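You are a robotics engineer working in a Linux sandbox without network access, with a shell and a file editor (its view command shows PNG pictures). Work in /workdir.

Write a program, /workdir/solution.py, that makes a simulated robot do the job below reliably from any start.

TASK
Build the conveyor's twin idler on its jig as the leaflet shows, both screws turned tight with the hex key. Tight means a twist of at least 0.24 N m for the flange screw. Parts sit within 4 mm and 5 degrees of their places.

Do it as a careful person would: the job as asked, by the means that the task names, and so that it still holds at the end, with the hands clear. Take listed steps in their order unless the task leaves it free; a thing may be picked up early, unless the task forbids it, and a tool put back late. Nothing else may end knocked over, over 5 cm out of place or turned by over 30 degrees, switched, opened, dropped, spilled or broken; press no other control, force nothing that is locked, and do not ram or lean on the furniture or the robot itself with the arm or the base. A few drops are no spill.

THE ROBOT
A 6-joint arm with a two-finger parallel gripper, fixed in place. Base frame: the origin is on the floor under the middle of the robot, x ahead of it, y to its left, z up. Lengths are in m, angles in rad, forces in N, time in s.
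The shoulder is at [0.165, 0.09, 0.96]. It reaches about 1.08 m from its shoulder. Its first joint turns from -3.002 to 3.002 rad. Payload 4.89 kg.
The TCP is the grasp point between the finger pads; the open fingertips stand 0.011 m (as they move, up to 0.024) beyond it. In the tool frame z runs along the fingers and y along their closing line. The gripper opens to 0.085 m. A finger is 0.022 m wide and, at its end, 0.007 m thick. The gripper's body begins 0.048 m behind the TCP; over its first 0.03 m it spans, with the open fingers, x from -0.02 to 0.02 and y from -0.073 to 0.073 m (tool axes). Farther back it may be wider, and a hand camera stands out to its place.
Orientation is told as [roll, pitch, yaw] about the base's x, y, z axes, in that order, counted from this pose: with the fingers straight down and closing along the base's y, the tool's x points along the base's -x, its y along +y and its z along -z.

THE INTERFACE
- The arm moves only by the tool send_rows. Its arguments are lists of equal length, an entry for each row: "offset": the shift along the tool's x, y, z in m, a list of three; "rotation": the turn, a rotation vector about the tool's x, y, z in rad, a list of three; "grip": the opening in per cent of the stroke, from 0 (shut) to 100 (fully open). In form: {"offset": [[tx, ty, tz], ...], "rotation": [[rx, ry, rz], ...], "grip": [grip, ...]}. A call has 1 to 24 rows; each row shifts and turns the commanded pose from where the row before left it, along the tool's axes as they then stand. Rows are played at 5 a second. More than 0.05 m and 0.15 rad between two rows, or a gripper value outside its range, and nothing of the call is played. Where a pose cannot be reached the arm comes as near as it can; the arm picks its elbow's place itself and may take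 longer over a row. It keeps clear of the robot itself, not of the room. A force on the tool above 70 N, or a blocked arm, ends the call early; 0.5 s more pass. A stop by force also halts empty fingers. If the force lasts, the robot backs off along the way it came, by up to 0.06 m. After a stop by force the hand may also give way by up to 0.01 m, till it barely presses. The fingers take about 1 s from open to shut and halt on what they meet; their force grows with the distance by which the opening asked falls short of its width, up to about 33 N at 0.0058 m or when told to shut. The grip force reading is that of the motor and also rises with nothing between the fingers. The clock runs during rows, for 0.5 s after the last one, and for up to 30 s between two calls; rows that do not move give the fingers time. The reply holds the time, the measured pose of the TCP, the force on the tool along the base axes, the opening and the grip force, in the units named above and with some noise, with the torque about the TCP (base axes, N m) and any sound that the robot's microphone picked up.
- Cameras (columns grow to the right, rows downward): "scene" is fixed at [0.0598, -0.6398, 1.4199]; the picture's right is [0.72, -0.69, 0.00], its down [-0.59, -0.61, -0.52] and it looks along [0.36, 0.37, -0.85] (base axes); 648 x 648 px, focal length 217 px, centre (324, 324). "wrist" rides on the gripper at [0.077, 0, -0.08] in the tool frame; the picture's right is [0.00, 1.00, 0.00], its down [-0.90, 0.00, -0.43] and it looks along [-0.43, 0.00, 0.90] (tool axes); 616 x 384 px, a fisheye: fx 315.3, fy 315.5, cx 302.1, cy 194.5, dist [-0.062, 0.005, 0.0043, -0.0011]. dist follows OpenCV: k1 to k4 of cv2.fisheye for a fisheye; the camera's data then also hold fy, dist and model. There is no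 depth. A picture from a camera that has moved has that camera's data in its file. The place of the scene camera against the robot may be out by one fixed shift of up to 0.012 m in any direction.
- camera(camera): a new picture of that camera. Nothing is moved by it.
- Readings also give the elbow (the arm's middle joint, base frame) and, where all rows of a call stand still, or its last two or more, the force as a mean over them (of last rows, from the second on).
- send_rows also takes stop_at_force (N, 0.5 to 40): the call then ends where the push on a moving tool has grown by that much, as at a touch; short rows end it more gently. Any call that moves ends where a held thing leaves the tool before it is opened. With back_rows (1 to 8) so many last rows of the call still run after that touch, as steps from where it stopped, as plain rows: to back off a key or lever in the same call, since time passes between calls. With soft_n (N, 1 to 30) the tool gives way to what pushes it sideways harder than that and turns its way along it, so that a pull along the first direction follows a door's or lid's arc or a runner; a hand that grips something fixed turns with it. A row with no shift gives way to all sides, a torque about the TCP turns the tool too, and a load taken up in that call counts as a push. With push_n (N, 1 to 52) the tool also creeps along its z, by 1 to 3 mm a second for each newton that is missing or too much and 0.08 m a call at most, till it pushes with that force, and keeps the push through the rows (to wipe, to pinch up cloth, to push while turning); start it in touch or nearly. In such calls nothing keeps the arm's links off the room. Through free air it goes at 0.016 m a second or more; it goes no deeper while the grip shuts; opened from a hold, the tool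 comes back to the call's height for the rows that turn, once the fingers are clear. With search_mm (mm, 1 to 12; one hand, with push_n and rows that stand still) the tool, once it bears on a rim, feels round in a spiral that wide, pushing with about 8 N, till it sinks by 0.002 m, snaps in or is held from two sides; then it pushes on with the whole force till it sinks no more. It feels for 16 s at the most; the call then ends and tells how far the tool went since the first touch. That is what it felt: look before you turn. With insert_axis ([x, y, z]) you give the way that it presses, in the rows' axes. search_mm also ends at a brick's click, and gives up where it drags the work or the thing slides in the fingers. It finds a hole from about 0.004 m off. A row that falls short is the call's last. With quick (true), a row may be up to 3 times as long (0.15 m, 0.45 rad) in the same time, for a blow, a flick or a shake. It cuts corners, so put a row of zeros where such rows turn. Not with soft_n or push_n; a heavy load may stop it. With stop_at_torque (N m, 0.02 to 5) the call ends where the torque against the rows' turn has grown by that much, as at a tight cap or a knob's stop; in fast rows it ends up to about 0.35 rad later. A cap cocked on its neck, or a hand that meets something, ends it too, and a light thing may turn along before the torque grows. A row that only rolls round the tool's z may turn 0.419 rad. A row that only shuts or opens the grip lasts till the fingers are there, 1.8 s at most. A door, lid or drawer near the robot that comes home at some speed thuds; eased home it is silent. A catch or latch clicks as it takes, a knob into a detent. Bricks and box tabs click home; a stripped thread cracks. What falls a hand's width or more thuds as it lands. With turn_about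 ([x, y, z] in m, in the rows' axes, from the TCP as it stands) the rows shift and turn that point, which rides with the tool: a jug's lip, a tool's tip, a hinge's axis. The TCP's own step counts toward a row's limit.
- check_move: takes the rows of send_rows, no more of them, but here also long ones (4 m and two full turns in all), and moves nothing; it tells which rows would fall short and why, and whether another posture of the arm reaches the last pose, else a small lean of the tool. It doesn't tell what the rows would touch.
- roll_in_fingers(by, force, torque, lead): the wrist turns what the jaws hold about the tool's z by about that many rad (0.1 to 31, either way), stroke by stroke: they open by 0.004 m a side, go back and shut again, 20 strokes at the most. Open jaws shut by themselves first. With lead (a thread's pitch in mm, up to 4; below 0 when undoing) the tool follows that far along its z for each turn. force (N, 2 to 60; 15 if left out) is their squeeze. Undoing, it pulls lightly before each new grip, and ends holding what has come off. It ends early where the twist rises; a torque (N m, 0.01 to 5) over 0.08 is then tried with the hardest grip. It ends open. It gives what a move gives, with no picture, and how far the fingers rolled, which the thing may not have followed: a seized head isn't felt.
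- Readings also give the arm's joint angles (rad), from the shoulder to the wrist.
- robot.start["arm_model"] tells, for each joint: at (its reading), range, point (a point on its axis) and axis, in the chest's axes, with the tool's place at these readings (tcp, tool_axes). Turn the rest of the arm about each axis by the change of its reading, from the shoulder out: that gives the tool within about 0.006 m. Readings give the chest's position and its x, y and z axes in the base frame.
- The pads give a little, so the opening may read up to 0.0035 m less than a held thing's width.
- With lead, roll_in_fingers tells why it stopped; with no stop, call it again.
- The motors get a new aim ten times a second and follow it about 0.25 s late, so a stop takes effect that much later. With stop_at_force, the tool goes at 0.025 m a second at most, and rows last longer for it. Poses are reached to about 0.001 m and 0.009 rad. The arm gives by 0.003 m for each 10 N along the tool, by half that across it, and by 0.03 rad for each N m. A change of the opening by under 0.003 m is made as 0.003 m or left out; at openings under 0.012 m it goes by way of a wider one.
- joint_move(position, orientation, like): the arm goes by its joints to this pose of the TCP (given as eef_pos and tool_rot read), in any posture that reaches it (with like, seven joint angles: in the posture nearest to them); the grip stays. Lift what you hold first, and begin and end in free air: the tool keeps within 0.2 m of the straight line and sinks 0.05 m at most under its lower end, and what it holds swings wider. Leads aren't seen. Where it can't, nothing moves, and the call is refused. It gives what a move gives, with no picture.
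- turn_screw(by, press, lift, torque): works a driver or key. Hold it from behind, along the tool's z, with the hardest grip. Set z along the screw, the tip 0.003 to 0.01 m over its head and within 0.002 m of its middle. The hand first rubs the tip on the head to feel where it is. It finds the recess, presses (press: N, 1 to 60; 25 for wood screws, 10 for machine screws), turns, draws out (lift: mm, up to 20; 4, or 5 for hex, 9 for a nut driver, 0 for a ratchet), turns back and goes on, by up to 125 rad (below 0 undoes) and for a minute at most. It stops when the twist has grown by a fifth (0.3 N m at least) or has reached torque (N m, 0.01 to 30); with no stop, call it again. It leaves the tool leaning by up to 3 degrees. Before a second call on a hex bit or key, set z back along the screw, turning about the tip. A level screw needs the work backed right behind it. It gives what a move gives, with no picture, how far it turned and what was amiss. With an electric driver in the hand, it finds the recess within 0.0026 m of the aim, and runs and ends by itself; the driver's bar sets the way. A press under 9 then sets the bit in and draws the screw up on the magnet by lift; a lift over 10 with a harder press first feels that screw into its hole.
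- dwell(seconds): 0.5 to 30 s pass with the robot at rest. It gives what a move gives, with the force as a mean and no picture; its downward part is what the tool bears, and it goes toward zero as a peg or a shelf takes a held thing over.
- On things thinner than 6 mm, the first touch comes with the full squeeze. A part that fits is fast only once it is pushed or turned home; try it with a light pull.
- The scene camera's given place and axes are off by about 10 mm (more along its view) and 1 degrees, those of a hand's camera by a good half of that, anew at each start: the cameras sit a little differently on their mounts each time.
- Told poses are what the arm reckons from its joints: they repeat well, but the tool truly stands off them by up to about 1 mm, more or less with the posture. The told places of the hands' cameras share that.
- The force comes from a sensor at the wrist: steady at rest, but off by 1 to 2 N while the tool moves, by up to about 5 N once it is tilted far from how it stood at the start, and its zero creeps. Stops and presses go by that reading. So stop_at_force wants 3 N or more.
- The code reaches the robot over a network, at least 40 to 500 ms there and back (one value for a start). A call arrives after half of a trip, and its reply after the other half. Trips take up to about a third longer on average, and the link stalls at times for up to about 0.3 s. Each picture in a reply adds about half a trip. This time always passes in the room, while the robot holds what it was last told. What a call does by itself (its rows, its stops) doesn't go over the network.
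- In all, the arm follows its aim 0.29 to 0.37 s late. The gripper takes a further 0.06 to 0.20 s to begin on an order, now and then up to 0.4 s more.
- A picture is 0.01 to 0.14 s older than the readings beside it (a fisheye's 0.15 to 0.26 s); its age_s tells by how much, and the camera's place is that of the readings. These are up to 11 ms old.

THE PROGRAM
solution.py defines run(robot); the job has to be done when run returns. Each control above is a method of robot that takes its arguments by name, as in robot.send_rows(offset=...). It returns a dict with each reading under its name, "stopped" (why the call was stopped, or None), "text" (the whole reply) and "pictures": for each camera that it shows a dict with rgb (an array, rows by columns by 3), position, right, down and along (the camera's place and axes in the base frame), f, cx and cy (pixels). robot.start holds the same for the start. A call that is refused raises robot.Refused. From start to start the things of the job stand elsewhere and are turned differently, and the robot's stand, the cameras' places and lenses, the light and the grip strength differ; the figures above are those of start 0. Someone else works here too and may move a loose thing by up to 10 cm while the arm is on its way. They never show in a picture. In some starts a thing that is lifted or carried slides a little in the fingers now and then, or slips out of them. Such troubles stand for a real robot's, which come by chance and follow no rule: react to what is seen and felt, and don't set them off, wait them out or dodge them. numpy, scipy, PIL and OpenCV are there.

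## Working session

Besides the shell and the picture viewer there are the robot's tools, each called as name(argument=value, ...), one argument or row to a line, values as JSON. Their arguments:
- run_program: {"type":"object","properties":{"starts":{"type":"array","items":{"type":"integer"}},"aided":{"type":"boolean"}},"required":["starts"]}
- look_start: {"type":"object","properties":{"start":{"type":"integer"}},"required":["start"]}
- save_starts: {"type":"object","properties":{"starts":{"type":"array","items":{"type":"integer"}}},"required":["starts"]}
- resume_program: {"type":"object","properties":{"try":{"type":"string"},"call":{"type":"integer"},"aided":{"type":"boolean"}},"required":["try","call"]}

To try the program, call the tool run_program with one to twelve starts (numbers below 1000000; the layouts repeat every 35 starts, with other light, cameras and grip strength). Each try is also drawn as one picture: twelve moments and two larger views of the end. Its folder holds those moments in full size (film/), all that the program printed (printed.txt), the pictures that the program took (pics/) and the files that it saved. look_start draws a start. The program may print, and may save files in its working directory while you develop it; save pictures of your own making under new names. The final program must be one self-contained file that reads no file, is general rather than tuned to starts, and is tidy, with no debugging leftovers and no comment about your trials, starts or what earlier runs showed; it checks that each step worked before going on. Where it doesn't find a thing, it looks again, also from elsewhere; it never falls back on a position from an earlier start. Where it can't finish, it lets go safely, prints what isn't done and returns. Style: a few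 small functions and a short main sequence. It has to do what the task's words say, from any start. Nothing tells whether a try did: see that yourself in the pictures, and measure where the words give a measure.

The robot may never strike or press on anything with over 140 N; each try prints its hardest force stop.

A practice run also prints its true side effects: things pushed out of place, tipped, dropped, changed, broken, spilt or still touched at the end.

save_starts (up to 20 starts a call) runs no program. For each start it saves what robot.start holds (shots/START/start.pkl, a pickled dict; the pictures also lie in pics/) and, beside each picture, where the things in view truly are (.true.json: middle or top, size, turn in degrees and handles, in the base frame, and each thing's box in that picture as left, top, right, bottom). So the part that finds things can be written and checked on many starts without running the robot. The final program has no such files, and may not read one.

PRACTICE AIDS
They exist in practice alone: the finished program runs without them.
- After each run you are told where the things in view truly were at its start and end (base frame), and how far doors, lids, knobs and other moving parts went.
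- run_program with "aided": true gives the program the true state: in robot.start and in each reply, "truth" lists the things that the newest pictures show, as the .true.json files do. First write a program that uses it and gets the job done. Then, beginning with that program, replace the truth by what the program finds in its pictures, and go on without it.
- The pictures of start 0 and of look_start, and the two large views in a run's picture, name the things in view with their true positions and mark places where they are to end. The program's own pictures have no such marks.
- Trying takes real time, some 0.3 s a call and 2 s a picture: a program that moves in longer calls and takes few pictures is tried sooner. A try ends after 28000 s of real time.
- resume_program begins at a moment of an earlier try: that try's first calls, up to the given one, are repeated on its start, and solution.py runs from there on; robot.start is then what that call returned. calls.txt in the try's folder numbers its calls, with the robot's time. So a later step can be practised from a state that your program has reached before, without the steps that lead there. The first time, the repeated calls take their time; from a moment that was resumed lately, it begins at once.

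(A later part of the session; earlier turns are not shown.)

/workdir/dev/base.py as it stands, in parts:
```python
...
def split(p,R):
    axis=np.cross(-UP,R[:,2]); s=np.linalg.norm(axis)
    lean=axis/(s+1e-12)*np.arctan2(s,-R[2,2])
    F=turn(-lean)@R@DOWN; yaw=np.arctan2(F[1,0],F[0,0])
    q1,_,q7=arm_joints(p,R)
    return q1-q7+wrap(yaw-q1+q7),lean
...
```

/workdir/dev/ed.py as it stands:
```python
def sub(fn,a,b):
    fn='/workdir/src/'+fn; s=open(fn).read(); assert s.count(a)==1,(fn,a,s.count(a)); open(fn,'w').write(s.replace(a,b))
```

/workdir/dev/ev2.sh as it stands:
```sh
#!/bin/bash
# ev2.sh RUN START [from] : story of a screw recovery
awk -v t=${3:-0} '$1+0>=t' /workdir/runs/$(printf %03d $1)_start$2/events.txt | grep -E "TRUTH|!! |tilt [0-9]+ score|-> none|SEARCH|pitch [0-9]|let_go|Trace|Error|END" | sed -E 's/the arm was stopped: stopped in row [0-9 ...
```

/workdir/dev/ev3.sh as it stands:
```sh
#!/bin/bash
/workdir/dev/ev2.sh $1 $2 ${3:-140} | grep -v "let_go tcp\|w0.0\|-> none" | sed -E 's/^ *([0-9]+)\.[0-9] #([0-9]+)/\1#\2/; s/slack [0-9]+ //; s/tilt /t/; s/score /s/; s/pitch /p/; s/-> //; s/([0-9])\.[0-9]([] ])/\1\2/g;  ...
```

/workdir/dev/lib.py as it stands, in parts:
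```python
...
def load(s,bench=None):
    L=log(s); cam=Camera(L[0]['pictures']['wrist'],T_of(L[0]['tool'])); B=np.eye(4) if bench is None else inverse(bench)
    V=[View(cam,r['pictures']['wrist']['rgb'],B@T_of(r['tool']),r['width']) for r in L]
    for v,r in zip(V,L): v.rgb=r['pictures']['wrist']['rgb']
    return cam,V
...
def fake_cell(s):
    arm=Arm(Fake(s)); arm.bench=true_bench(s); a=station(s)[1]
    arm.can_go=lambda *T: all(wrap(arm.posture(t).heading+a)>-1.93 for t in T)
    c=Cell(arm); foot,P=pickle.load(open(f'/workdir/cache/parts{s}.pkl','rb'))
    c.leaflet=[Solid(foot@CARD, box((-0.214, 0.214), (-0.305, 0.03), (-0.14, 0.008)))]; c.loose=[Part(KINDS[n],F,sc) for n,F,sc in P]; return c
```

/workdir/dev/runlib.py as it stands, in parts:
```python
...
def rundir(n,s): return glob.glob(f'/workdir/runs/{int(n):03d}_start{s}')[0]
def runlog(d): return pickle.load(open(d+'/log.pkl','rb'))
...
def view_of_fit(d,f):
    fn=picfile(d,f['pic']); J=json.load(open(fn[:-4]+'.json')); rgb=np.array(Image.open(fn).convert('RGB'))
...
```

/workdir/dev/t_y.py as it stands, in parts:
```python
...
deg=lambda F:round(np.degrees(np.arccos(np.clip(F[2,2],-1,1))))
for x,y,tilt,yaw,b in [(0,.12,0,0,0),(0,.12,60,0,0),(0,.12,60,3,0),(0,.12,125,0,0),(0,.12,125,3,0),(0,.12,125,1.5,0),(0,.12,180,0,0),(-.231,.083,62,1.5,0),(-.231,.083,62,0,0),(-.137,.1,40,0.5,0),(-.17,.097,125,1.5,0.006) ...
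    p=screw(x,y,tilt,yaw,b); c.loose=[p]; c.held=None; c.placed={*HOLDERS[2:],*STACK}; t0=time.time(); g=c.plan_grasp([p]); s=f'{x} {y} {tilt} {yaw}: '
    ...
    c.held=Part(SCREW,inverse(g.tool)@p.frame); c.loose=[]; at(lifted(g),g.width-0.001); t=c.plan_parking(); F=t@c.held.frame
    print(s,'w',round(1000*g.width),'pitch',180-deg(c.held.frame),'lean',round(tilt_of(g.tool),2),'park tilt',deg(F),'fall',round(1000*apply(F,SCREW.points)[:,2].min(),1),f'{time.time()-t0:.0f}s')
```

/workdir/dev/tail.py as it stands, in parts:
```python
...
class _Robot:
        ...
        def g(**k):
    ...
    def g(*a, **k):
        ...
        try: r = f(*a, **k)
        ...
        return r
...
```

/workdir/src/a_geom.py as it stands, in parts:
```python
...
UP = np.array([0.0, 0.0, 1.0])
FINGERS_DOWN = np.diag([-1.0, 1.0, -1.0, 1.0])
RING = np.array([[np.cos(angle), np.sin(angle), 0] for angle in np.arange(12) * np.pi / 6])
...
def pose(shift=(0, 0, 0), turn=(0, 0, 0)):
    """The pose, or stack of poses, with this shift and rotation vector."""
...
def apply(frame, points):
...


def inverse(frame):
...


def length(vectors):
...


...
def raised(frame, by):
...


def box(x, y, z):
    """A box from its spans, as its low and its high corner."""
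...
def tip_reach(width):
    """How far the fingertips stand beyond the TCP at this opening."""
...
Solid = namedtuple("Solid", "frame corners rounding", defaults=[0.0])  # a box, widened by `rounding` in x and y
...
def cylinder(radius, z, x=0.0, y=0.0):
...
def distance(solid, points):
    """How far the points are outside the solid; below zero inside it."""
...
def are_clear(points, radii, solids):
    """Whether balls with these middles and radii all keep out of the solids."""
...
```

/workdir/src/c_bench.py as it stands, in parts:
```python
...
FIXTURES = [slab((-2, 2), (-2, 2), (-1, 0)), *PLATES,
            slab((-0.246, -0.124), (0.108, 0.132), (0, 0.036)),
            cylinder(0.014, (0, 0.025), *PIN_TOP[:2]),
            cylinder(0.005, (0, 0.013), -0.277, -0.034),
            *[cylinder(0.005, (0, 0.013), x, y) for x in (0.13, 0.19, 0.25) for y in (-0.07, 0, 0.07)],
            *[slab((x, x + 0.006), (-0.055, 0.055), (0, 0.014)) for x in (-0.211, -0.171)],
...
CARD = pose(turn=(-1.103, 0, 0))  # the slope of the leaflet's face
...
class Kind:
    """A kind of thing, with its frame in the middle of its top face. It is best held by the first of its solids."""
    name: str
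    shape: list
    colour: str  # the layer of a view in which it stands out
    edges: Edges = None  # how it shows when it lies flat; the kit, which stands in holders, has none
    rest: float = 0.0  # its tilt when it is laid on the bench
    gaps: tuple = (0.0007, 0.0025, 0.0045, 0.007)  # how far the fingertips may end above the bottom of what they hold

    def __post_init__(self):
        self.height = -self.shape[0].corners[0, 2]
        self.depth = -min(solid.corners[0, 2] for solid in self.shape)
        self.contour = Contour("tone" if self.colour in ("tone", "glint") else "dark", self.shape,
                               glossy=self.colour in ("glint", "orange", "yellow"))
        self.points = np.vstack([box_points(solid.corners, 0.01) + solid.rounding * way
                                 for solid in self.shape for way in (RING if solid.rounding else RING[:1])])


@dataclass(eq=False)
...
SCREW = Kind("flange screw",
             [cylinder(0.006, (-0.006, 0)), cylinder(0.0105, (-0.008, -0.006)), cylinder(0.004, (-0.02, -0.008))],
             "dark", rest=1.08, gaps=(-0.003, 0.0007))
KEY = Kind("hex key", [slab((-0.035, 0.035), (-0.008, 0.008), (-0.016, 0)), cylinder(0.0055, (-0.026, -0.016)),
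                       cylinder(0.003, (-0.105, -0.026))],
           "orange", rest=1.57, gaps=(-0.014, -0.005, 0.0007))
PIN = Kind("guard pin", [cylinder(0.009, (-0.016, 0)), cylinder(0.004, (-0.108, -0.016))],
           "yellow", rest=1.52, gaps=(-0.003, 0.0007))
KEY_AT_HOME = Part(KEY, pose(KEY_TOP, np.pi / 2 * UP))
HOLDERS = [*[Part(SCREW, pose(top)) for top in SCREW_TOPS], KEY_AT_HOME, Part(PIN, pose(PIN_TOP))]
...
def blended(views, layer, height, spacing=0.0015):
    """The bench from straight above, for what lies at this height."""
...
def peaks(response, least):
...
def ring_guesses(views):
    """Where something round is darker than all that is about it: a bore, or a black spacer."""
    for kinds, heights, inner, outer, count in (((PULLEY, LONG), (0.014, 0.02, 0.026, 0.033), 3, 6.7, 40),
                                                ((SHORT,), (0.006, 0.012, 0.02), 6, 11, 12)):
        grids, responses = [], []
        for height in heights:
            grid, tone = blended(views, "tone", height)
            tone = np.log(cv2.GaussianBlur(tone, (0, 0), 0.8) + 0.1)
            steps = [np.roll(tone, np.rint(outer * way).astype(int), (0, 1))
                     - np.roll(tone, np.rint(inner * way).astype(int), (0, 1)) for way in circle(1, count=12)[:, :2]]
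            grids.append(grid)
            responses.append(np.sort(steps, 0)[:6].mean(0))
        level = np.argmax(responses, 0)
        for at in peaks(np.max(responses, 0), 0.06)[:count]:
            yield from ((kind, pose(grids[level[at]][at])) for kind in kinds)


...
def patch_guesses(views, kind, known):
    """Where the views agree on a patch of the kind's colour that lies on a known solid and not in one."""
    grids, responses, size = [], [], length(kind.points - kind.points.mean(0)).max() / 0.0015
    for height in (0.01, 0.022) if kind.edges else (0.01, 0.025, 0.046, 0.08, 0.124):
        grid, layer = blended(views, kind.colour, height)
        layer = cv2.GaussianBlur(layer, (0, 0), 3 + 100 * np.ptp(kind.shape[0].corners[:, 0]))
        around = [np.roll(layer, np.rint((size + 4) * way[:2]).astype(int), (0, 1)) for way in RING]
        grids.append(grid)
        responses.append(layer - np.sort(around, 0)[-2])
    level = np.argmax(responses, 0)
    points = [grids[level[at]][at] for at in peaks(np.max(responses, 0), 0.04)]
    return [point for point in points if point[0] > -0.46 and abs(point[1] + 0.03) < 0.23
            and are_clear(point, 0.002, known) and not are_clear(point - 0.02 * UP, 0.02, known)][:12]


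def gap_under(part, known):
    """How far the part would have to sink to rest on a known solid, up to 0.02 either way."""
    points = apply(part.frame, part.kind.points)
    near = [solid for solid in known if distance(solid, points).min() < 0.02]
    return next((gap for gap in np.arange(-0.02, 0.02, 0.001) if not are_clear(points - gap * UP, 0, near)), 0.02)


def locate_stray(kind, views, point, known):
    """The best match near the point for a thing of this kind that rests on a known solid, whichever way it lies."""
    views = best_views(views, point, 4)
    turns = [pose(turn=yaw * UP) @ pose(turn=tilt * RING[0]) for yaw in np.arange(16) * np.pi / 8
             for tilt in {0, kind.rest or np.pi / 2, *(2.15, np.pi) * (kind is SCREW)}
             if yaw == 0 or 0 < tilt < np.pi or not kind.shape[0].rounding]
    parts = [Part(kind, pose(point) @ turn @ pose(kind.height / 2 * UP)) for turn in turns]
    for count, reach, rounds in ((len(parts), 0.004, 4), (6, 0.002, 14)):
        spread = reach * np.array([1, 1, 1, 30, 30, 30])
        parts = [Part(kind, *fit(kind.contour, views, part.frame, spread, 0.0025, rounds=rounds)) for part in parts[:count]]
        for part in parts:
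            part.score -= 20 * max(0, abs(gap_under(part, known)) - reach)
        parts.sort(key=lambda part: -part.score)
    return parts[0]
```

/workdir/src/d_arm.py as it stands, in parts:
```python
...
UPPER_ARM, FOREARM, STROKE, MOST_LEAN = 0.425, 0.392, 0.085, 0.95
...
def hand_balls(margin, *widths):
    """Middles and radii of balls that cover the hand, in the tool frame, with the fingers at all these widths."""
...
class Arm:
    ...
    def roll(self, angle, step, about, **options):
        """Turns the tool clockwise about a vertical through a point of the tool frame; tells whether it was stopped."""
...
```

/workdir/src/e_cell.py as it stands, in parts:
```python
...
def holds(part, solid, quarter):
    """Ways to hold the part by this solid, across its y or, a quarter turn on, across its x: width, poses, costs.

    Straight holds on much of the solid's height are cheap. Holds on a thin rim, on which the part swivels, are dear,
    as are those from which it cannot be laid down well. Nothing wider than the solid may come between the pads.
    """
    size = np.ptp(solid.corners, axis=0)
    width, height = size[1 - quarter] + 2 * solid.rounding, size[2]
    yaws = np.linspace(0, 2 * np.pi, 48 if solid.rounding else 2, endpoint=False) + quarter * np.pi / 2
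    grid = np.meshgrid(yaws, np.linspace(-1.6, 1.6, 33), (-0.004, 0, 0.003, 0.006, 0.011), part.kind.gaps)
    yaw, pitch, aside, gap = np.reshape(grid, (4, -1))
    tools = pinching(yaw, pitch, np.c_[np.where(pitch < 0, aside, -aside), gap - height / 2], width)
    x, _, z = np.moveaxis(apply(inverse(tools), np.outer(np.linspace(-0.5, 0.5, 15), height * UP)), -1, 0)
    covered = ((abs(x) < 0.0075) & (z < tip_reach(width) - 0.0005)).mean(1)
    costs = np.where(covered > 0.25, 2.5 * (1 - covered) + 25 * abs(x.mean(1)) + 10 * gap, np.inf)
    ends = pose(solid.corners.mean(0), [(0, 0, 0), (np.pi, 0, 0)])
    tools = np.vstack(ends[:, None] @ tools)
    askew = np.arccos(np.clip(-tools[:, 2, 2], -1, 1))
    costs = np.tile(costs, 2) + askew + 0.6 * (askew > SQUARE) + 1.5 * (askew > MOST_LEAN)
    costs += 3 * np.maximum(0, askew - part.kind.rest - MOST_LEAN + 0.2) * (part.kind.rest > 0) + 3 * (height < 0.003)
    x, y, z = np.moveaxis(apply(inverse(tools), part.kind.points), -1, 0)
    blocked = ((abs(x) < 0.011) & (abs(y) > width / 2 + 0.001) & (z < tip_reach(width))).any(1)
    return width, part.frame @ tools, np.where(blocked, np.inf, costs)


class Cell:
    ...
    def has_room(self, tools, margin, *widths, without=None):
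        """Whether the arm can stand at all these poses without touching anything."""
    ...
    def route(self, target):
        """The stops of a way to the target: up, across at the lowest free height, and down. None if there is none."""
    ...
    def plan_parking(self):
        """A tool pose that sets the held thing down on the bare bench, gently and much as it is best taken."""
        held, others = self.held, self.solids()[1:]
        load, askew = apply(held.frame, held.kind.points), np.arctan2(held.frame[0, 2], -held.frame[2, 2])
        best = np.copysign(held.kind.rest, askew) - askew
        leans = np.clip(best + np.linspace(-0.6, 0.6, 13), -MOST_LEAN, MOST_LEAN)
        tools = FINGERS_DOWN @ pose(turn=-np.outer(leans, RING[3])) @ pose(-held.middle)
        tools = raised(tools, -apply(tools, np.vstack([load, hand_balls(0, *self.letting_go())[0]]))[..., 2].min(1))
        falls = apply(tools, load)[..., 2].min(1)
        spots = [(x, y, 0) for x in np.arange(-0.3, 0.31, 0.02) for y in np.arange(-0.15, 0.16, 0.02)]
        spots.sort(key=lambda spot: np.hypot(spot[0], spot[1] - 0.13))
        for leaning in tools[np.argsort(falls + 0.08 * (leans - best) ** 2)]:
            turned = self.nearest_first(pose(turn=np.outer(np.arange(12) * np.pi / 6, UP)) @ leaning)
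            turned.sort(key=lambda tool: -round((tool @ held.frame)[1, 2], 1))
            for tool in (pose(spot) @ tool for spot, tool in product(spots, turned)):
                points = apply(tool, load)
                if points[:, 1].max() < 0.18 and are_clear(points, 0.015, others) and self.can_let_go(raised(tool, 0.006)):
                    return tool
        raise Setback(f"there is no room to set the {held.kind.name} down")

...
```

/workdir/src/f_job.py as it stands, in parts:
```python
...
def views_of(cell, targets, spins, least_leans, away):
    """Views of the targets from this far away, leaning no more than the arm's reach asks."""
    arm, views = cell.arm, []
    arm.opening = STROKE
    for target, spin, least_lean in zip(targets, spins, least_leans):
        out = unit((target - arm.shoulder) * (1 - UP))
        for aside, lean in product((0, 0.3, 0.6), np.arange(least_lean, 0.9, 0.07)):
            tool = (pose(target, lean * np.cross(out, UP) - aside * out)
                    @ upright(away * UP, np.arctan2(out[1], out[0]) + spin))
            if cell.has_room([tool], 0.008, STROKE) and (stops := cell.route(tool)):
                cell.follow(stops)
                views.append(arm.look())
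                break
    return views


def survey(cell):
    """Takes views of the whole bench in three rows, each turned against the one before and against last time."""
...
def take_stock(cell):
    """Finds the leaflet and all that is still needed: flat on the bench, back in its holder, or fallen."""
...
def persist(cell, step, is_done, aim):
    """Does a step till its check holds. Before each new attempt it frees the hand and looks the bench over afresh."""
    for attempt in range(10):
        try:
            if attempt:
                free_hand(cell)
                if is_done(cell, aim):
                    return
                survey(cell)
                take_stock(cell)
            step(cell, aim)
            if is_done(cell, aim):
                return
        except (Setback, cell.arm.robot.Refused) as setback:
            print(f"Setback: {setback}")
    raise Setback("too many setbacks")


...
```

```bash
cd /workdir && grep -v "^ *[0-9.]* #[0-9]* *\(pick\|reach_for\|survey\|free_hand\|feel_top\|take_stock\|examine\) *$" runs/026_start25/events.txt | awk '$1>380 && $1<500' | cut -c1-150 | head -24; echo; awk '$1>350 && $1<372 || $1>539 && $1<560 || $1>735 && $1<750' runs/026_start24/events.txt | grep -v "pick\|reach_for\|free_hand\|survey" | cut -c1-230 | sed 's/the force on the tool.*measured one//'; for s in 23 26 27; do echo == $s; dev/ev3.sh 26 $s | head -20; done
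```

```text
  389.8 #246    fit pic46 score 0.69 shift[ 0.9  0.  -1.2] tilt 63>63
  389.8 #246    -> flange screw at [-115.8   22.2    8.9] tilt 171 pitch 117 slack 7 w 8
  393.9 #248      TRUE in hand err [-0.7  0.3  0.9] tilt 179 (thought 9) z 73
  395.6 #249  insert flange screw [-140.  120.   44.]
  395.6 #249   !! Setback('the hand has no room to put the flange screw in') tcp[-111.    33.6   72.5] F[-1.1, 1.0, -1.2] w6.1
  395.6 #249  insert flange screw [-180.  120.   44.]
  395.6 #249   !! Setback('the hand has no room to put the flange screw in') tcp[-111.    33.6   72.5] F[-1.1, 1.0, -1.2] w6.1
  395.6 #249  park 
  397.5 #252      TRUE in hand err [-0.5 -0.5  1.1] tilt 77 (thought 68) z 120
  407.1 #255   let_go flange screw at [-18.1 111.5  18.7] tcp[-47.5  94.4  23.6] F[-0.4, 0.0, 2.1] w6.1
  407.1 #255       TRUE in hand err [ 7.5 -0.2 16.8] tilt 180 (thought 67) z 24
  431.0 #274    -> [-11.5 116.1   2.1] tilt 168 score 0.60
  439.1 #279    fit pic51 score 0.69 shift[-0.7  1.1  0.9] tilt 63>63
  439.1 #279    -> flange screw at [ -9.9 116.1   2.1] tilt 168 pitch 117 slack 7 w 8
  443.1 #281      TRUE in hand err [ 0.5 -0.4 -1.9] tilt 179 (thought 12) z 66
  444.9 #282  insert flange screw [-140.  120.   44.]
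  444.9 #282   !! Setback('the hand has no room to put the flange screw in') tcp[-18.8 123.3  65.5] F[-1.5, 0.9, -0.1] w6.5
  444.9 #282  insert flange screw [-180.  120.   44.]
  444.9 #282   !! Setback('the hand has no room to put the flange screw in') tcp[-18.8 123.3  65.5] F[-1.5, 0.9, -0.1] w6.5
  444.9 #282  park 
  446.8 #285      TRUE in hand err [ 0.4 -0.1 -1.9] tilt 79 (thought 67) z 121
  456.9 #288   let_go flange screw at [-16.8 110.7  19. ] tcp[-46.2  93.8  23.5] F[0.5, -0.1, 2.2] w6.5
  456.9 #288       TRUE in hand err [-1.4 -5.4  6.9] tilt 125 (thought 68) z 24
  480.6 #307    -> [-18.4 114.5   6.2] tilt 125 score 0.76

  352.0 #204     -> [-198.    82.4    5.5] tilt 127 score 0.46
  352.0 #204    -> [-198.    82.4    5.5] tilt 127 score 0.46
  352.0 #204   -> bea[-347   40    9]0.76 bea[-61 -84  10]0.76 lon[66 57 10]0.84 lon[325 -39  10]0.83 pul[-56  63   7]0.82 pul[ 60 186   7]0.82 pul[246 150   7]0.82 pul[ 40 112   7]0.77 pul[-95 136   9]0.73 sho[ 314 -155    4]0.72
  367.4 #210    !! Setback('the hand has met something') tcp[-179.8   79.4   78.9] F[3.8, 0.5, 23.1] w15.2
  367.4 #210   !! Setback('the hand has met something') tcp[-179.8   79.4   78.9] F[3.8, 0.5, 23.1] w15.2
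  369.1 #211   let_go tcp[-179.6   79.3   78.1] F[4.4, 2.2, 22.4] w15.2
  540.0 #312     -> [-197.9   82.4    6.6] tilt 125 score 0.66
  540.0 #312    -> [-197.9   82.4    6.6] tilt 125 score 0.66
  540.0 #312   -> bea[-347   40   10]0.76 bea[-61 -84  10]0.75 pul[247 149   7]0.88 lon[66 57 10]0.84 lon[325 -39  10]0.83 pul[-56  63   7]0.82 pul[ 40 112   7]0.82 pul[-95 136   9]0.80 pul[ 60 186   7]0.79 sho[ 314 -155    4]0.73
  555.6 #318    !! Setback('the arm was stopped: stopped in row 6: ') tcp[-184.5   81.    82.6] F[-0.
  555.6 #318   !! Setback('the arm was stopped: stopped in row 6: ') tcp[-184.5   81.    82.6] F[-0.8
  557.3 #319   let_go tcp[-184.5   81.    82.6] F[-0.4, 0.0, 0.5] w14.8
  739.2 #427    fit pic74 score 0.80 shift[ 0.5  0.8 -0. ] tilt 57>57
  739.2 #427    -> flange screw at [-197.6   81.9    6.5] tilt 126 pitch 123 slack 7 w 8
  743.7 #429      TRUE in hand err [-6.2 -3.6 35.1] tilt 180 (thought 54) z 72
  745.5 #430   !! Setback('the arm was stopped: stopped in row 5: the held thing left the tool; the commanded pose is now the measured one') tcp[-184.5   81.9   71.7] F[-0.5, 0.4, 0.6] w0.0
  747.2 #431   let_go flange screw at [-199.8   81.9   38.8] tcp[-184.5   81.9   71.7] F[-0.4, -0.1, 0.5] w0.0
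== 23
152#100 TRUTH [([36, 0, 121], 0)]
330#206 [-189 85 10] t56 s0.62
339#212 S at [-188 86 10] t56 p63 w 12
355#221 let_go S at [18 112 12] tcp[15 117 34] w13.3
382#240 [21 110 11] t56 s0.76
390#245 S at [21 110 11] t56 p17 w 12
555#350 [18 100 11] t59 s0.78
568#356 S at [17 100 11] t59 p11 w 12
584#365 let_go S at [-139 120 44] tcp[-134 118 64] w11.7
593#371 S at [-140 120 41] t0 p0 w 12
608#380 let_go S at [-180 120 43] tcp[-180 120 62] w11.7
620#388 END cycle
624#393 S at [-180 120 41] t0 p0 w 12
639#404 TRUTH []
802#507 [-144 -18 7] t168 s0.48
830#524 [-254 2 19] t178 s0.36
830#524 [-144 -18 7] t168 s0.48
841#530 S at [-145 -18 7] t168 p117 w 8
858#539 let_go S at [2 131 20] tcp[-27 114 24 ] w5.9
882#558 [9 133 3] t175 s0.65
== 26
142#77 let_go S at [36 -0 130] tcp[36 -0 149] w12.9
159#90 S at [-180 120 41] t0 p0 w 12
174#98 TRUTH []
400#215 [-298 -17 28] t63 s0.37
440#237 S at [-299 -18 28] t63 p80 w 12
695#375 !! ('NOGRASP
920#494 [-303 -15 19] t159 s0.37
963#517 !! ('the S is not where it was') tcp[-303 -4 82] w15.2
1219#652 !! ('NOGRASP
1481#787 [-303 56 19] t158 s0.38
1499#799 !! ('the S is not where it was') tcp[-308 72 82] w14.8
1752#932 !! ('NOGRASP
2488#1313 [-303 52 22] t132 s0.38
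2533#1339 S at [-299 56 22] t132 p100 w 8
2538#1341 END ('too many setbacks')
2538#1341 END
== 27
152#100 TRUTH [([-168, 89, 10], 180)]
354#220 [-318 17 20 ] t161 s0.39
395#249 S at [-316 12 20 ] t161 p111 w 8
621#389 !! ('NOGRASP
781#485 [-318 19 21] t162 s0.39
860#564 S at [-314 22 21] t162 p128 w 8
1033#670 [113 135 96] t164 s0.36
1091#705 [-310 88 21 ] t163 s0.35
1091#705 [113 135 96] t164 s0.36
1116#716 S at [112 144 96] t164 p117 w 8
1357#860 !! ('NOGRASP
1527#962 [113 136 96] t152 s0.35
1583#996 [-309 88 21] t163 s0.37
1596#1006 S at [-306 83 21] t163 p111 w 8
1838#1152 !! ('NOGRASP
2242#1393 [-19 -58 15] t179 s0.39
2300#1429 [-319 16 21] t160 s0.38
2300#1429 [-19 -58 15] t179 s0.39
2322#1445 S at [-16 -59 15] t179 p128 w 8
2326#1447 END ('too many setbacks')
```

```bash
cd /workdir && for s in 23 25; do dev/ev2.sh 26 $s 140 | grep -B1 "MISS" | grep -v '^--' | paste - - | sed -E 's/ +/ /g; s/\s+[0-9.]+ #[0-9]+ !! \(.MISS S.\)//; s/-> S at//; s/slack//' | cut -c1-130 | head -7; done; cd dev; cat > t_z.py <<'E'
from runlib import *
np.set_printoptions(suppress=True,linewidth=200)
d=rundir(26,24); L=runlog(d); B=L[-1][1]; C=[x for x in L if x[0]=='call']
c=fake_cell(24); c.arm.bench=B
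for n in (208,209,317):
    r=C[n][3]; T=inverse(B)@pose(r['eef_pos'],Rotation.from_euler('xyz',r['tool_rot']).as_rotvec())@FINGERS_DOWN
    pts,rad=hand_balls(0,0.015); P=apply(T,pts); D=np.array([distance(s,P)-rad for s in KEY_AT_HOME.solids]).min(0); i=D.argmin()
    print(n,C[n][1],np.round(1000*T[:3,3]),'z',np.round(T[:3,2],2),'x',np.round(T[:3,0],2),r['wrist_force'],r['torque'],'key gap',round(1000*D[i],1),'at',np.round(1000*pts[i]))
    F=np.array(r['wrist_force']); M=np.array(r['torque']); R=(B@T)[:3,:3]; print('   line of force in tool',np.round(1000*R.T@np.cross(F,M)/(F@F)),np.round(R.T@F,1))
E
OMP_NUM_THREADS=1 python3 t_z.py
```

```text
 390.3 #245  [ 21.6 110.1 11.2] tilt 56 pitch 17  15 w 12 tcp[ 14.6 125. 32.7] w0.0
 1313.1 #838  [ -3.3 131.1 11.4] tilt 57 pitch 17  15 w 12 tcp[ 11.3 139.8 32.1] w0.0
 1584.5 #1008  [-140. 120. 41.] tilt 0 pitch 0  15 w 12 tcp[-140.1 120.3 63.4] w0.0
 1609.8 #1024  [-140. 120. 41.] tilt 0 pitch 0  15 w 12 tcp[-140.4 119.6 62.6] w0.0
 1635.3 #1040  [-140. 120. 41.] tilt 0 pitch 0  15 w 12 tcp[-139.7 120.5 63.3] w0.0
 1660.9 #1056  [-140. 120. 41.] tilt 0 pitch 0  15 w 12 tcp[-139.9 120.1 62.3] w0.0
 1686.9 #1072  [-140. 120. 41.] tilt 0 pitch 0  15 w 12 tcp[-139.9 119.4 63.2] w0.0
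 487.1 #312  [-18. 115.3 6.2] tilt 125 pitch 100  7 w 8 tcp[-21.7 113.8 38.2] w0.0
 657.6 #420  [-17.3 115.1 6. ] tilt 126 pitch 100  7 w 8 tcp[-21.3 113.8 38.3] w0.0
 835.7 #528  [-17.4 114.8 6.5] tilt 125 pitch 100  7 w 8 tcp[-21.9 112.6 38.1] w0.0
 1009.5 #636  [-17.7 116.6 6.1] tilt 126 pitch 100  7 w 8 tcp[-21.9 115.3 38.4] w0.0
 1192.8 #745  [-17.3 117.3 5.8] tilt 125 pitch 100  7 w 8 tcp[-20.9 116.2 38.3] w0.0
 1373.5 #856  [-16.2 117.6 5.9] tilt 126 pitch 100  7 w 8 tcp[-20.4 118.2 38.2] w0.0
 1548.2 #962  [-15.9 119.1 5.9] tilt 126 pitch 100  7 w 8 tcp[-19.8 117.8 38.2] w0.0
208 send_rows [-182.   82.  160.] z [-0.16  0.16 -0.97] x [ 0.94  0.32 -0.1 ] [-0.3, 0.5, 0.2] [-0.08, -0.05, -0.01] key gap 29.5 at [-7. -8. 24.]
   line of force in tool [ -54.    5. -144.] [ 0.3 -0.5 -0.1]
209 send_rows [-180.   79.   79.] z [-0.17  0.17 -0.97] x [ 0.94  0.33 -0.1 ] [3.8, 0.5, 23.1] [0.21, 0.64, -0.05] key gap 11.1 at [-19. -57. -30.]
   line of force in tool [ -4. -28.   2.] [ -0.3  -1.8 -23.3]
317 send_rows [-184.   81.   83.] z [ 0.02  0.11 -0.99] x [0.98 0.17 0.04] [-0.8, -0.1, 0.6] [0.02, -0.13, 0.0] key gap 6.6 at [-19. -57. -30.]
   line of force in tool [  58.   45. -108.] [-0.5 -0.7 -0.6]
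```

```bash
cd /workdir/dev; cat > t_z.py <<'E'
from runlib import *
np.set_printoptions(suppress=True,linewidth=200)
for s in (23,24,25,26,27):
    L=runlog(rundir(26,s)); last=None; t=0; prev=None
    for x in L:
        if x[0]=='call' and x[3]['clock']: t=x[3]['clock']
        if x[0]=='view':
            k=[q for q in x[1]['truth'] or [] if 'key' in q['name']]
            if k:
                if last is not None and abs(k[0]['yaw']-last)>4: print(s,round(t),'pic',x[1]['pic'],last,'->',k[0]['yaw'],'tcp',np.round(1000*x[1]['tool'][:3,3]),'prev',np.round(1000*prev[:3,3]))
                last=k[0]['yaw']; prev=x[1]['tool']
E
OMP_NUM_THREADS=1 python3 t_z.py; ./ev3.sh 26 23 1380 | head -12
```

```text
23 316 pic 33 -90.0 -> -157.0 tcp [-197.  145.   91.] prev [-189.   85.  111.]
24 336 pic 33 -45.0 -> -139.0 tcp [-204.  135.   90.] prev [-198.   82.  105.]
24 739 pic 74 -135.0 -> -121.0 tcp [-186.   82.   71.] prev [-205.  136.   90.]
24 768 pic 75 -121.0 -> -93.0 tcp [-356.   67.  213.] prev [-186.   82.   71.]
1486#943 [-12 134 11] t58 s0.76
1497#949 S at [-11 134 11] t58 p6 w 12
1513#958 let_go S at [-139 119 44] tcp[-140 116 64] w13.3
1520#964 S at [-140 120 41] t0 p0 w 12
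1535#973 let_go S at [-180 120 44] tcp[-181 120 63] w11.7
1547#981 END cycle
1551#986 S at [-180 120 41] t0 p0 w 12
1564#994 TRUTH [([-179, 120, 34], 0)]
1578#1003 END cycle
1584#1008 S at [-140 120 41] t0 p0 w 12
1602#1019 END cycle
1609#1024 S at [-140 120 41] t0 p0 w 12
```

```bash
cd /workdir/dev && python3 - <<'E'
from ed import sub
sub('f_job.py','''            if cell.has_room([tool], 0.008, STROKE) and (stops := cell.route(tool)):''',
'''            if cell.has_room(raised(tool, np.arange(0, 0.12, 0.015)), 0.008, STROKE) and (stops := cell.route(tool)):''')
sub('f_job.py','''                if is_done(cell, aim):
                    return
                survey(cell)
                take_stock(cell)
''','''                done = is_done(cell, aim)
                survey(cell)
                take_stock(cell)
                if done:
                    return
''')
E
cat > t_g0.py <<'E'
from runlib import *
out=[]
for run,ss in ((23,(14,15,16,17,18)),(25,(23,24,25,26)),(26,(23,24,25,26,27))):
  for s in ss:
    d=rundir(run,s); L=runlog(d); ev=open(d+'/events.txt').read().split('\n'); T=[float(l.split()[0]) for l in ev if 'find_stray flange' in l]; seen=[]
    for clock in T:
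        F=[]; t=0
        for x in L:
            if x[0]=='call' and x[3]['clock']: t=x[3]['clock']
            if x[0]=='view' and t<=clock+0.1: F.append(x[1])
        F=F[-15:]
        if min(f['tool'][2,3] for f in F)<0.125: continue
        P={tuple(np.round(1000*apply(inverse(f['bench']),np.array([q['centre']]))[0])):q['tilt'] for f in F for q in f['truth'] or [] if 'screw' in q['name']}
        P=[(np.array(p)/1000,t) for p,t in P.items() if p[2]<100 and p[2]>0 and not (abs(p[2]-34)<2 and t<6)]
        if not P or any(length(P[0][0]-q)<0.015 for q in seen): continue
        seen.append(P[0][0]); out.append((run,s,F,P))
pickle.dump(out,open('/workdir/cache/screwcases.pkl','wb')); print(len(out))
E
cat > t_g1.py <<'E'
from runlib import *
import sys
np.set_printoptions(suppress=True,linewidth=200)
known=FIXTURES+[x for p in HOLDERS[2:] for x in p.solids]+[Solid(pose((0,-0.19,0))@CARD, box((-0.3, 0.3), (-0.305, 0.03), (-0.14, 0.008)))]
for run,s,F,P in pickle.load(open('/workdir/cache/screwcases.pkl','rb'))[int(sys.argv[1])::2]:
    V=[view_of_fit(rundir(run,s),f) for f in F]; p,t=P[0]; kn=list(known)
    for f in F[7:8]:
        for q in f['truth']:
            c=apply(inverse(f['bench']),np.array([q['centre']]))[0]
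            if q['name'][:4] in ('belt','shor','long'): kn.append(cylinder(0.015,(c[2]-0.007,c[2]+0.007),*c[:2]))
    B=[blended(V,'dark',h) for h in (0.01,0.025,0.046,0.08,0.124)]; line=f'{run}/{s} {np.round(1000*p).astype(int)} t{t}'
    for name in ('dog','second','median','fourth'):
        R=[]
        for grid,layer in B:
            l=cv2.GaussianBlur(layer,(0,0),3); A=np.sort([np.roll(l,np.rint(12*w[:2]).astype(int),(0,1)) for w in RING],0)
            R.append({'dog':l-cv2.GaussianBlur(layer,(0,0),9),'second':l-A[-2],'median':l-A[5],'fourth':l-A[-4]}[name])
        lv=np.argmax(R,0); G=[B[lv[at]][0][at] for at in peaks(np.max(R,0),0.04)]
        G=[g for g in G if g[0]>-0.46 and abs(g[1]+0.03)<0.23 and are_clear(g,0.002,kn) and not are_clear(g-0.02*UP,0.02,kn)]
        line+=f' | {name} '+str(next((i for i,g in enumerate(G) if length(g-p)<0.013),'-'))
    print(line)
E
OMP_NUM_THREADS=1 python3 t_g0.py; (OMP_NUM_THREADS=1 python3 t_g1.py 0 > /tmp/d0.txt 2>&1 & OMP_NUM_THREADS=1 python3 t_g1.py 1 > /tmp/d1.txt 2>&1; wait; cat /tmp/d0.txt /tmp/d1.txt | sed -E 's/ +/ /g; s/ \| [a-z]+//g')
```

```text
25
23/14 [-43 36 16] t0 0 3 0 0
23/14 [-25 83 8] t58 0 0 0 0
23/15 [-44 36 15] t0 0 1 0 0
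23/17 [-36 32 15] t0 0 5 0 0
23/18 [-77 106 10] t180 0 0 0 0
25/24 [-135 96 9] t41 0 0 0 0
25/25 [-231 77 7] t58 0 0 0 0
25/26 [-59 39 16] t0 6 1 6 2
25/26 [-30 129 8] t58 0 0 0 0
25/26 [ -8 123 10] t180 3 1 4 1
26/23 [24 99 8] t58 0 0 0 0
26/24 [-192 83 10] t126 2 3 0 1
26/27 [-168 89 9] t180 29 - 13 -
23/14 [-116 86 8] t58 0 0 0 0
23/14 [-50 55 8] t58 0 0 0 0
23/16 [40 92 9] t180 0 0 0 0
23/17 [-142 122 44] t141 0 0 0 0
25/23 [-174 118 46] t0 9 10 11 10
25/25 [-152 123 43] t58 1 1 1 1
25/26 [-69 56 8] t58 0 0 0 0
25/26 [-90 115 10] t126 0 1 0 0
25/26 [-193 29 17] t123 0 0 0 0
26/23 [-184 87 8] t58 0 0 0 0
26/23 [ -9 129 8] t58 0 0 0 0
26/25 [-23 114 10] t125 0 0 0 0
```

```bash
cd /workdir/dev && python3 - <<'E'
from ed import sub
sub('c_bench.py','''        responses.append(layer - np.sort(around, 0)[-2])''','''        responses.append(layer - np.sort(around, 0)[-2 if kind.edges else 5])''')
sub('c_bench.py','known)][:12]','known)][:16]')
sub('c_bench.py','''    grids, responses, size = [], [], length(kind.points - kind.points.mean(0)).max() / 0.0015
''','''    grids, responses = [], []
''')
sub('c_bench.py','np.rint((size + 4) * way[:2])','np.rint((kind.radius / 0.0015 + 4) * way[:2])')
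sub('c_bench.py','''for way in (RING if solid.rounding else RING[:1])])
''','''for way in (RING if solid.rounding else RING[:1])])
        self.radius = length(self.points - self.points.mean(0)).max()
''')
sub('c_bench.py','''    """How far the part would have to sink to rest on a known solid, up to 0.02 either way."""
    points = apply(part.frame, part.kind.points)
''','''    """How far the part would have to sink to rest on a known solid; 0.02 if that is more, or if it would overhang."""
    points = apply(part.frame, part.kind.points)
    if are_clear(points.mean(0) - np.outer(np.linspace(0, part.kind.radius + 0.004, 12), UP), 0.003, known):
        return 0.02
''')
sub('c_bench.py','''    rest: float = 0.0  # its tilt when it is laid on the bench
''','''    rests: tuple = (0.0,)  # the tilts at which it is laid on the bench; it is best taken up from the first
''')
sub('c_bench.py','rest=1.08, gaps=(-0.003, 0.0007)','rests=(1.04, 2.18), gaps=(-0.003, 0.0007, 0.002)')
sub('c_bench.py','rest=1.57','rests=(1.57,)'); sub('c_bench.py','rest=1.52','rests=(1.52,)')
sub('c_bench.py','''{0, kind.rest or np.pi / 2, *(2.15, np.pi) * (kind is SCREW)}''','''{0, *kind.rests, np.pi if kind is SCREW else max(kind.rests) or np.pi / 2}''')
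sub('e_cell.py','''    covered = ((abs(x) < 0.0075) & (z < tip_reach(width) - 0.0005)).mean(1)
    costs = np.where(covered > 0.25, 2.5 * (1 - covered) + 25 * abs(x.mean(1)) + 10 * gap, np.inf)
''','''    covered = ((abs(x) < 0.0075) & (z < tip_reach(width) - 0.0005 - 0.003 * abs(np.sin(pitch[:, None])))).mean(1)
    costs = np.where(covered > 0.25, 2.5 * (1 - covered) + 25 * abs(x.mean(1)) + 10 * gap, np.inf)
    costs += 600 * np.maximum(0, 0.004 - covered * height)
''')
sub('e_cell.py','''    costs += 3 * np.maximum(0, askew - part.kind.rest - MOST_LEAN + 0.2) * (part.kind.rest > 0) + 3 * (height < 0.003)
''','''    costs += 3 * np.maximum(0, askew - part.kind.rests[0] - MOST_LEAN + 0.2) * (part.kind is SCREW) + 2 * (height < 0.003)
''')
sub('e_cell.py','''        best = np.copysign(held.kind.rest, askew) - askew
        leans = np.clip(best + np.linspace(-0.6, 0.6, 13), -MOST_LEAN, MOST_LEAN)
''','''        rank, best = np.repeat([*enumerate(np.copysign(held.kind.rests, askew) - askew)], 13, 0).T
        leans = np.clip(best + np.resize(np.linspace(-0.6, 0.6, 13), len(best)), -MOST_LEAN, MOST_LEAN)
''')
sub('e_cell.py','np.argsort(falls + 0.08 * (leans - best) ** 2)','np.argsort(5 * falls + 0.08 * (leans - best) ** 2 + 0.012 * rank)')
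s=open('t_y.py').read()
s=s.replace("'lean',round","'tip-axis',np.round(1000*(apply(c.held.frame,np.array([[0,0,z] for z in ((0,-0.006) if g.width>0.01 else (-0.008,-0.02))]))[:,[0,2]]-[0,0.024])).astype(int).tolist(),'slack',round(1000*(g.opening-g.width)),'lean',round").replace(",(-.231,.083,62,1.5,0),(-.231,.083,62,0,0),(-.137,.1,40,0.5,0),(-.17,.097,125,1.5,0.006)",",(0,.12,60,1.5,0),(0,.12,168,1.5,0),(0,.12,89,1.5,0)")
open('t_y2.py','w').write(s)
E
OMP_NUM_THREADS=1 python3 t_y2.py
```

```text
0 0.12 0 0:  w 12 pitch 0 tip-axis [[0, -5], [0, 1]] slack 15 lean 0.0 park tilt 54 fall -0.0 1s
0 0.12 60 0:  w 12 pitch 92 tip-axis [[6, -4], [12, -4]] slack 15 lean 0.55 park tilt 60 fall 0.0 1s
0 0.12 60 3:  w 12 pitch 6 tip-axis [[0, -4], [0, 2]] slack 12 lean 0.95 park tilt 60 fall 0.0 0s
0 0.12 125 0:  w 8 pitch 94 tip-axis [[-13, -4], [-1, -5]] slack 12 lean 0.54 park tilt 77 fall 0.7 1s
0 0.12 125 3:  w 8 pitch 94 tip-axis [[13, -4], [1, -5]] slack 12 lean 0.54 park tilt 77 fall 0.7 1s
0 0.12 125 1.5:  w 8 pitch 94 tip-axis [[-13, -4], [-1, -5]] slack 12 lean 0.54 park tilt 77 fall 0.7 1s
0 0.12 180 0:  w 8 pitch 128 tip-axis [[13, 1], [3, -6]] slack 12 lean 0.9 park tilt 125 fall -0.0 1s
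0 0.12 60 1.5:  w 12 pitch 92 tip-axis [[6, -4], [12, -4]] slack 15 lean 0.55 park tilt 60 fall 0.0 1s
0 0.12 168 1.5:  w 8 pitch 123 tip-axis [[-13, 1], [-3, -5]] slack 12 lean 0.88 park tilt 125 fall -0.0 1s
0 0.12 89 1.5:  w 8 pitch 94 tip-axis [[-13, -4], [-1, -5]] slack 12 lean 0.09 park tilt 77 fall 0.7 1s
-0.153 0.123 60 1.5:  w 12 pitch 6 tip-axis [[0, -4], [0, 2]] slack 12 lean 0.95 park tilt 60 fall -0.0 0s
-0.16 0.12 180 0:  w 8 pitch 128 tip-axis [[-13, 1], [-3, -6]] slack 12 lean 0.9 park tilt 125 fall 0.0 1s
```

```bash
cd /workdir && cat dev/mk.sh && wc -l src/*.py && dev/mk.sh && wc -l solution.py && ls runs | tail -3
```

```text
#!/bin/bash
cd /workdir; cat src/*.py > solution.py; [ -n "$1" ] && cat dev/tail.py >> solution.py; [ -n "$2" ] && cat dev/$2.py >> solution.py; python -m pyflakes solution.py 2>/dev/null | head; python -c "import ast;ast.parse(open('solution.py').read())"; wc -l solution.py
  132 src/a_geom.py
  224 src/b_see.py
  244 src/c_bench.py
  134 src/d_arm.py
  207 src/e_cell.py
  383 src/f_job.py
 1324 total
1324 solution.py
1324 solution.py
026_start25
026_start26
026_start27
```

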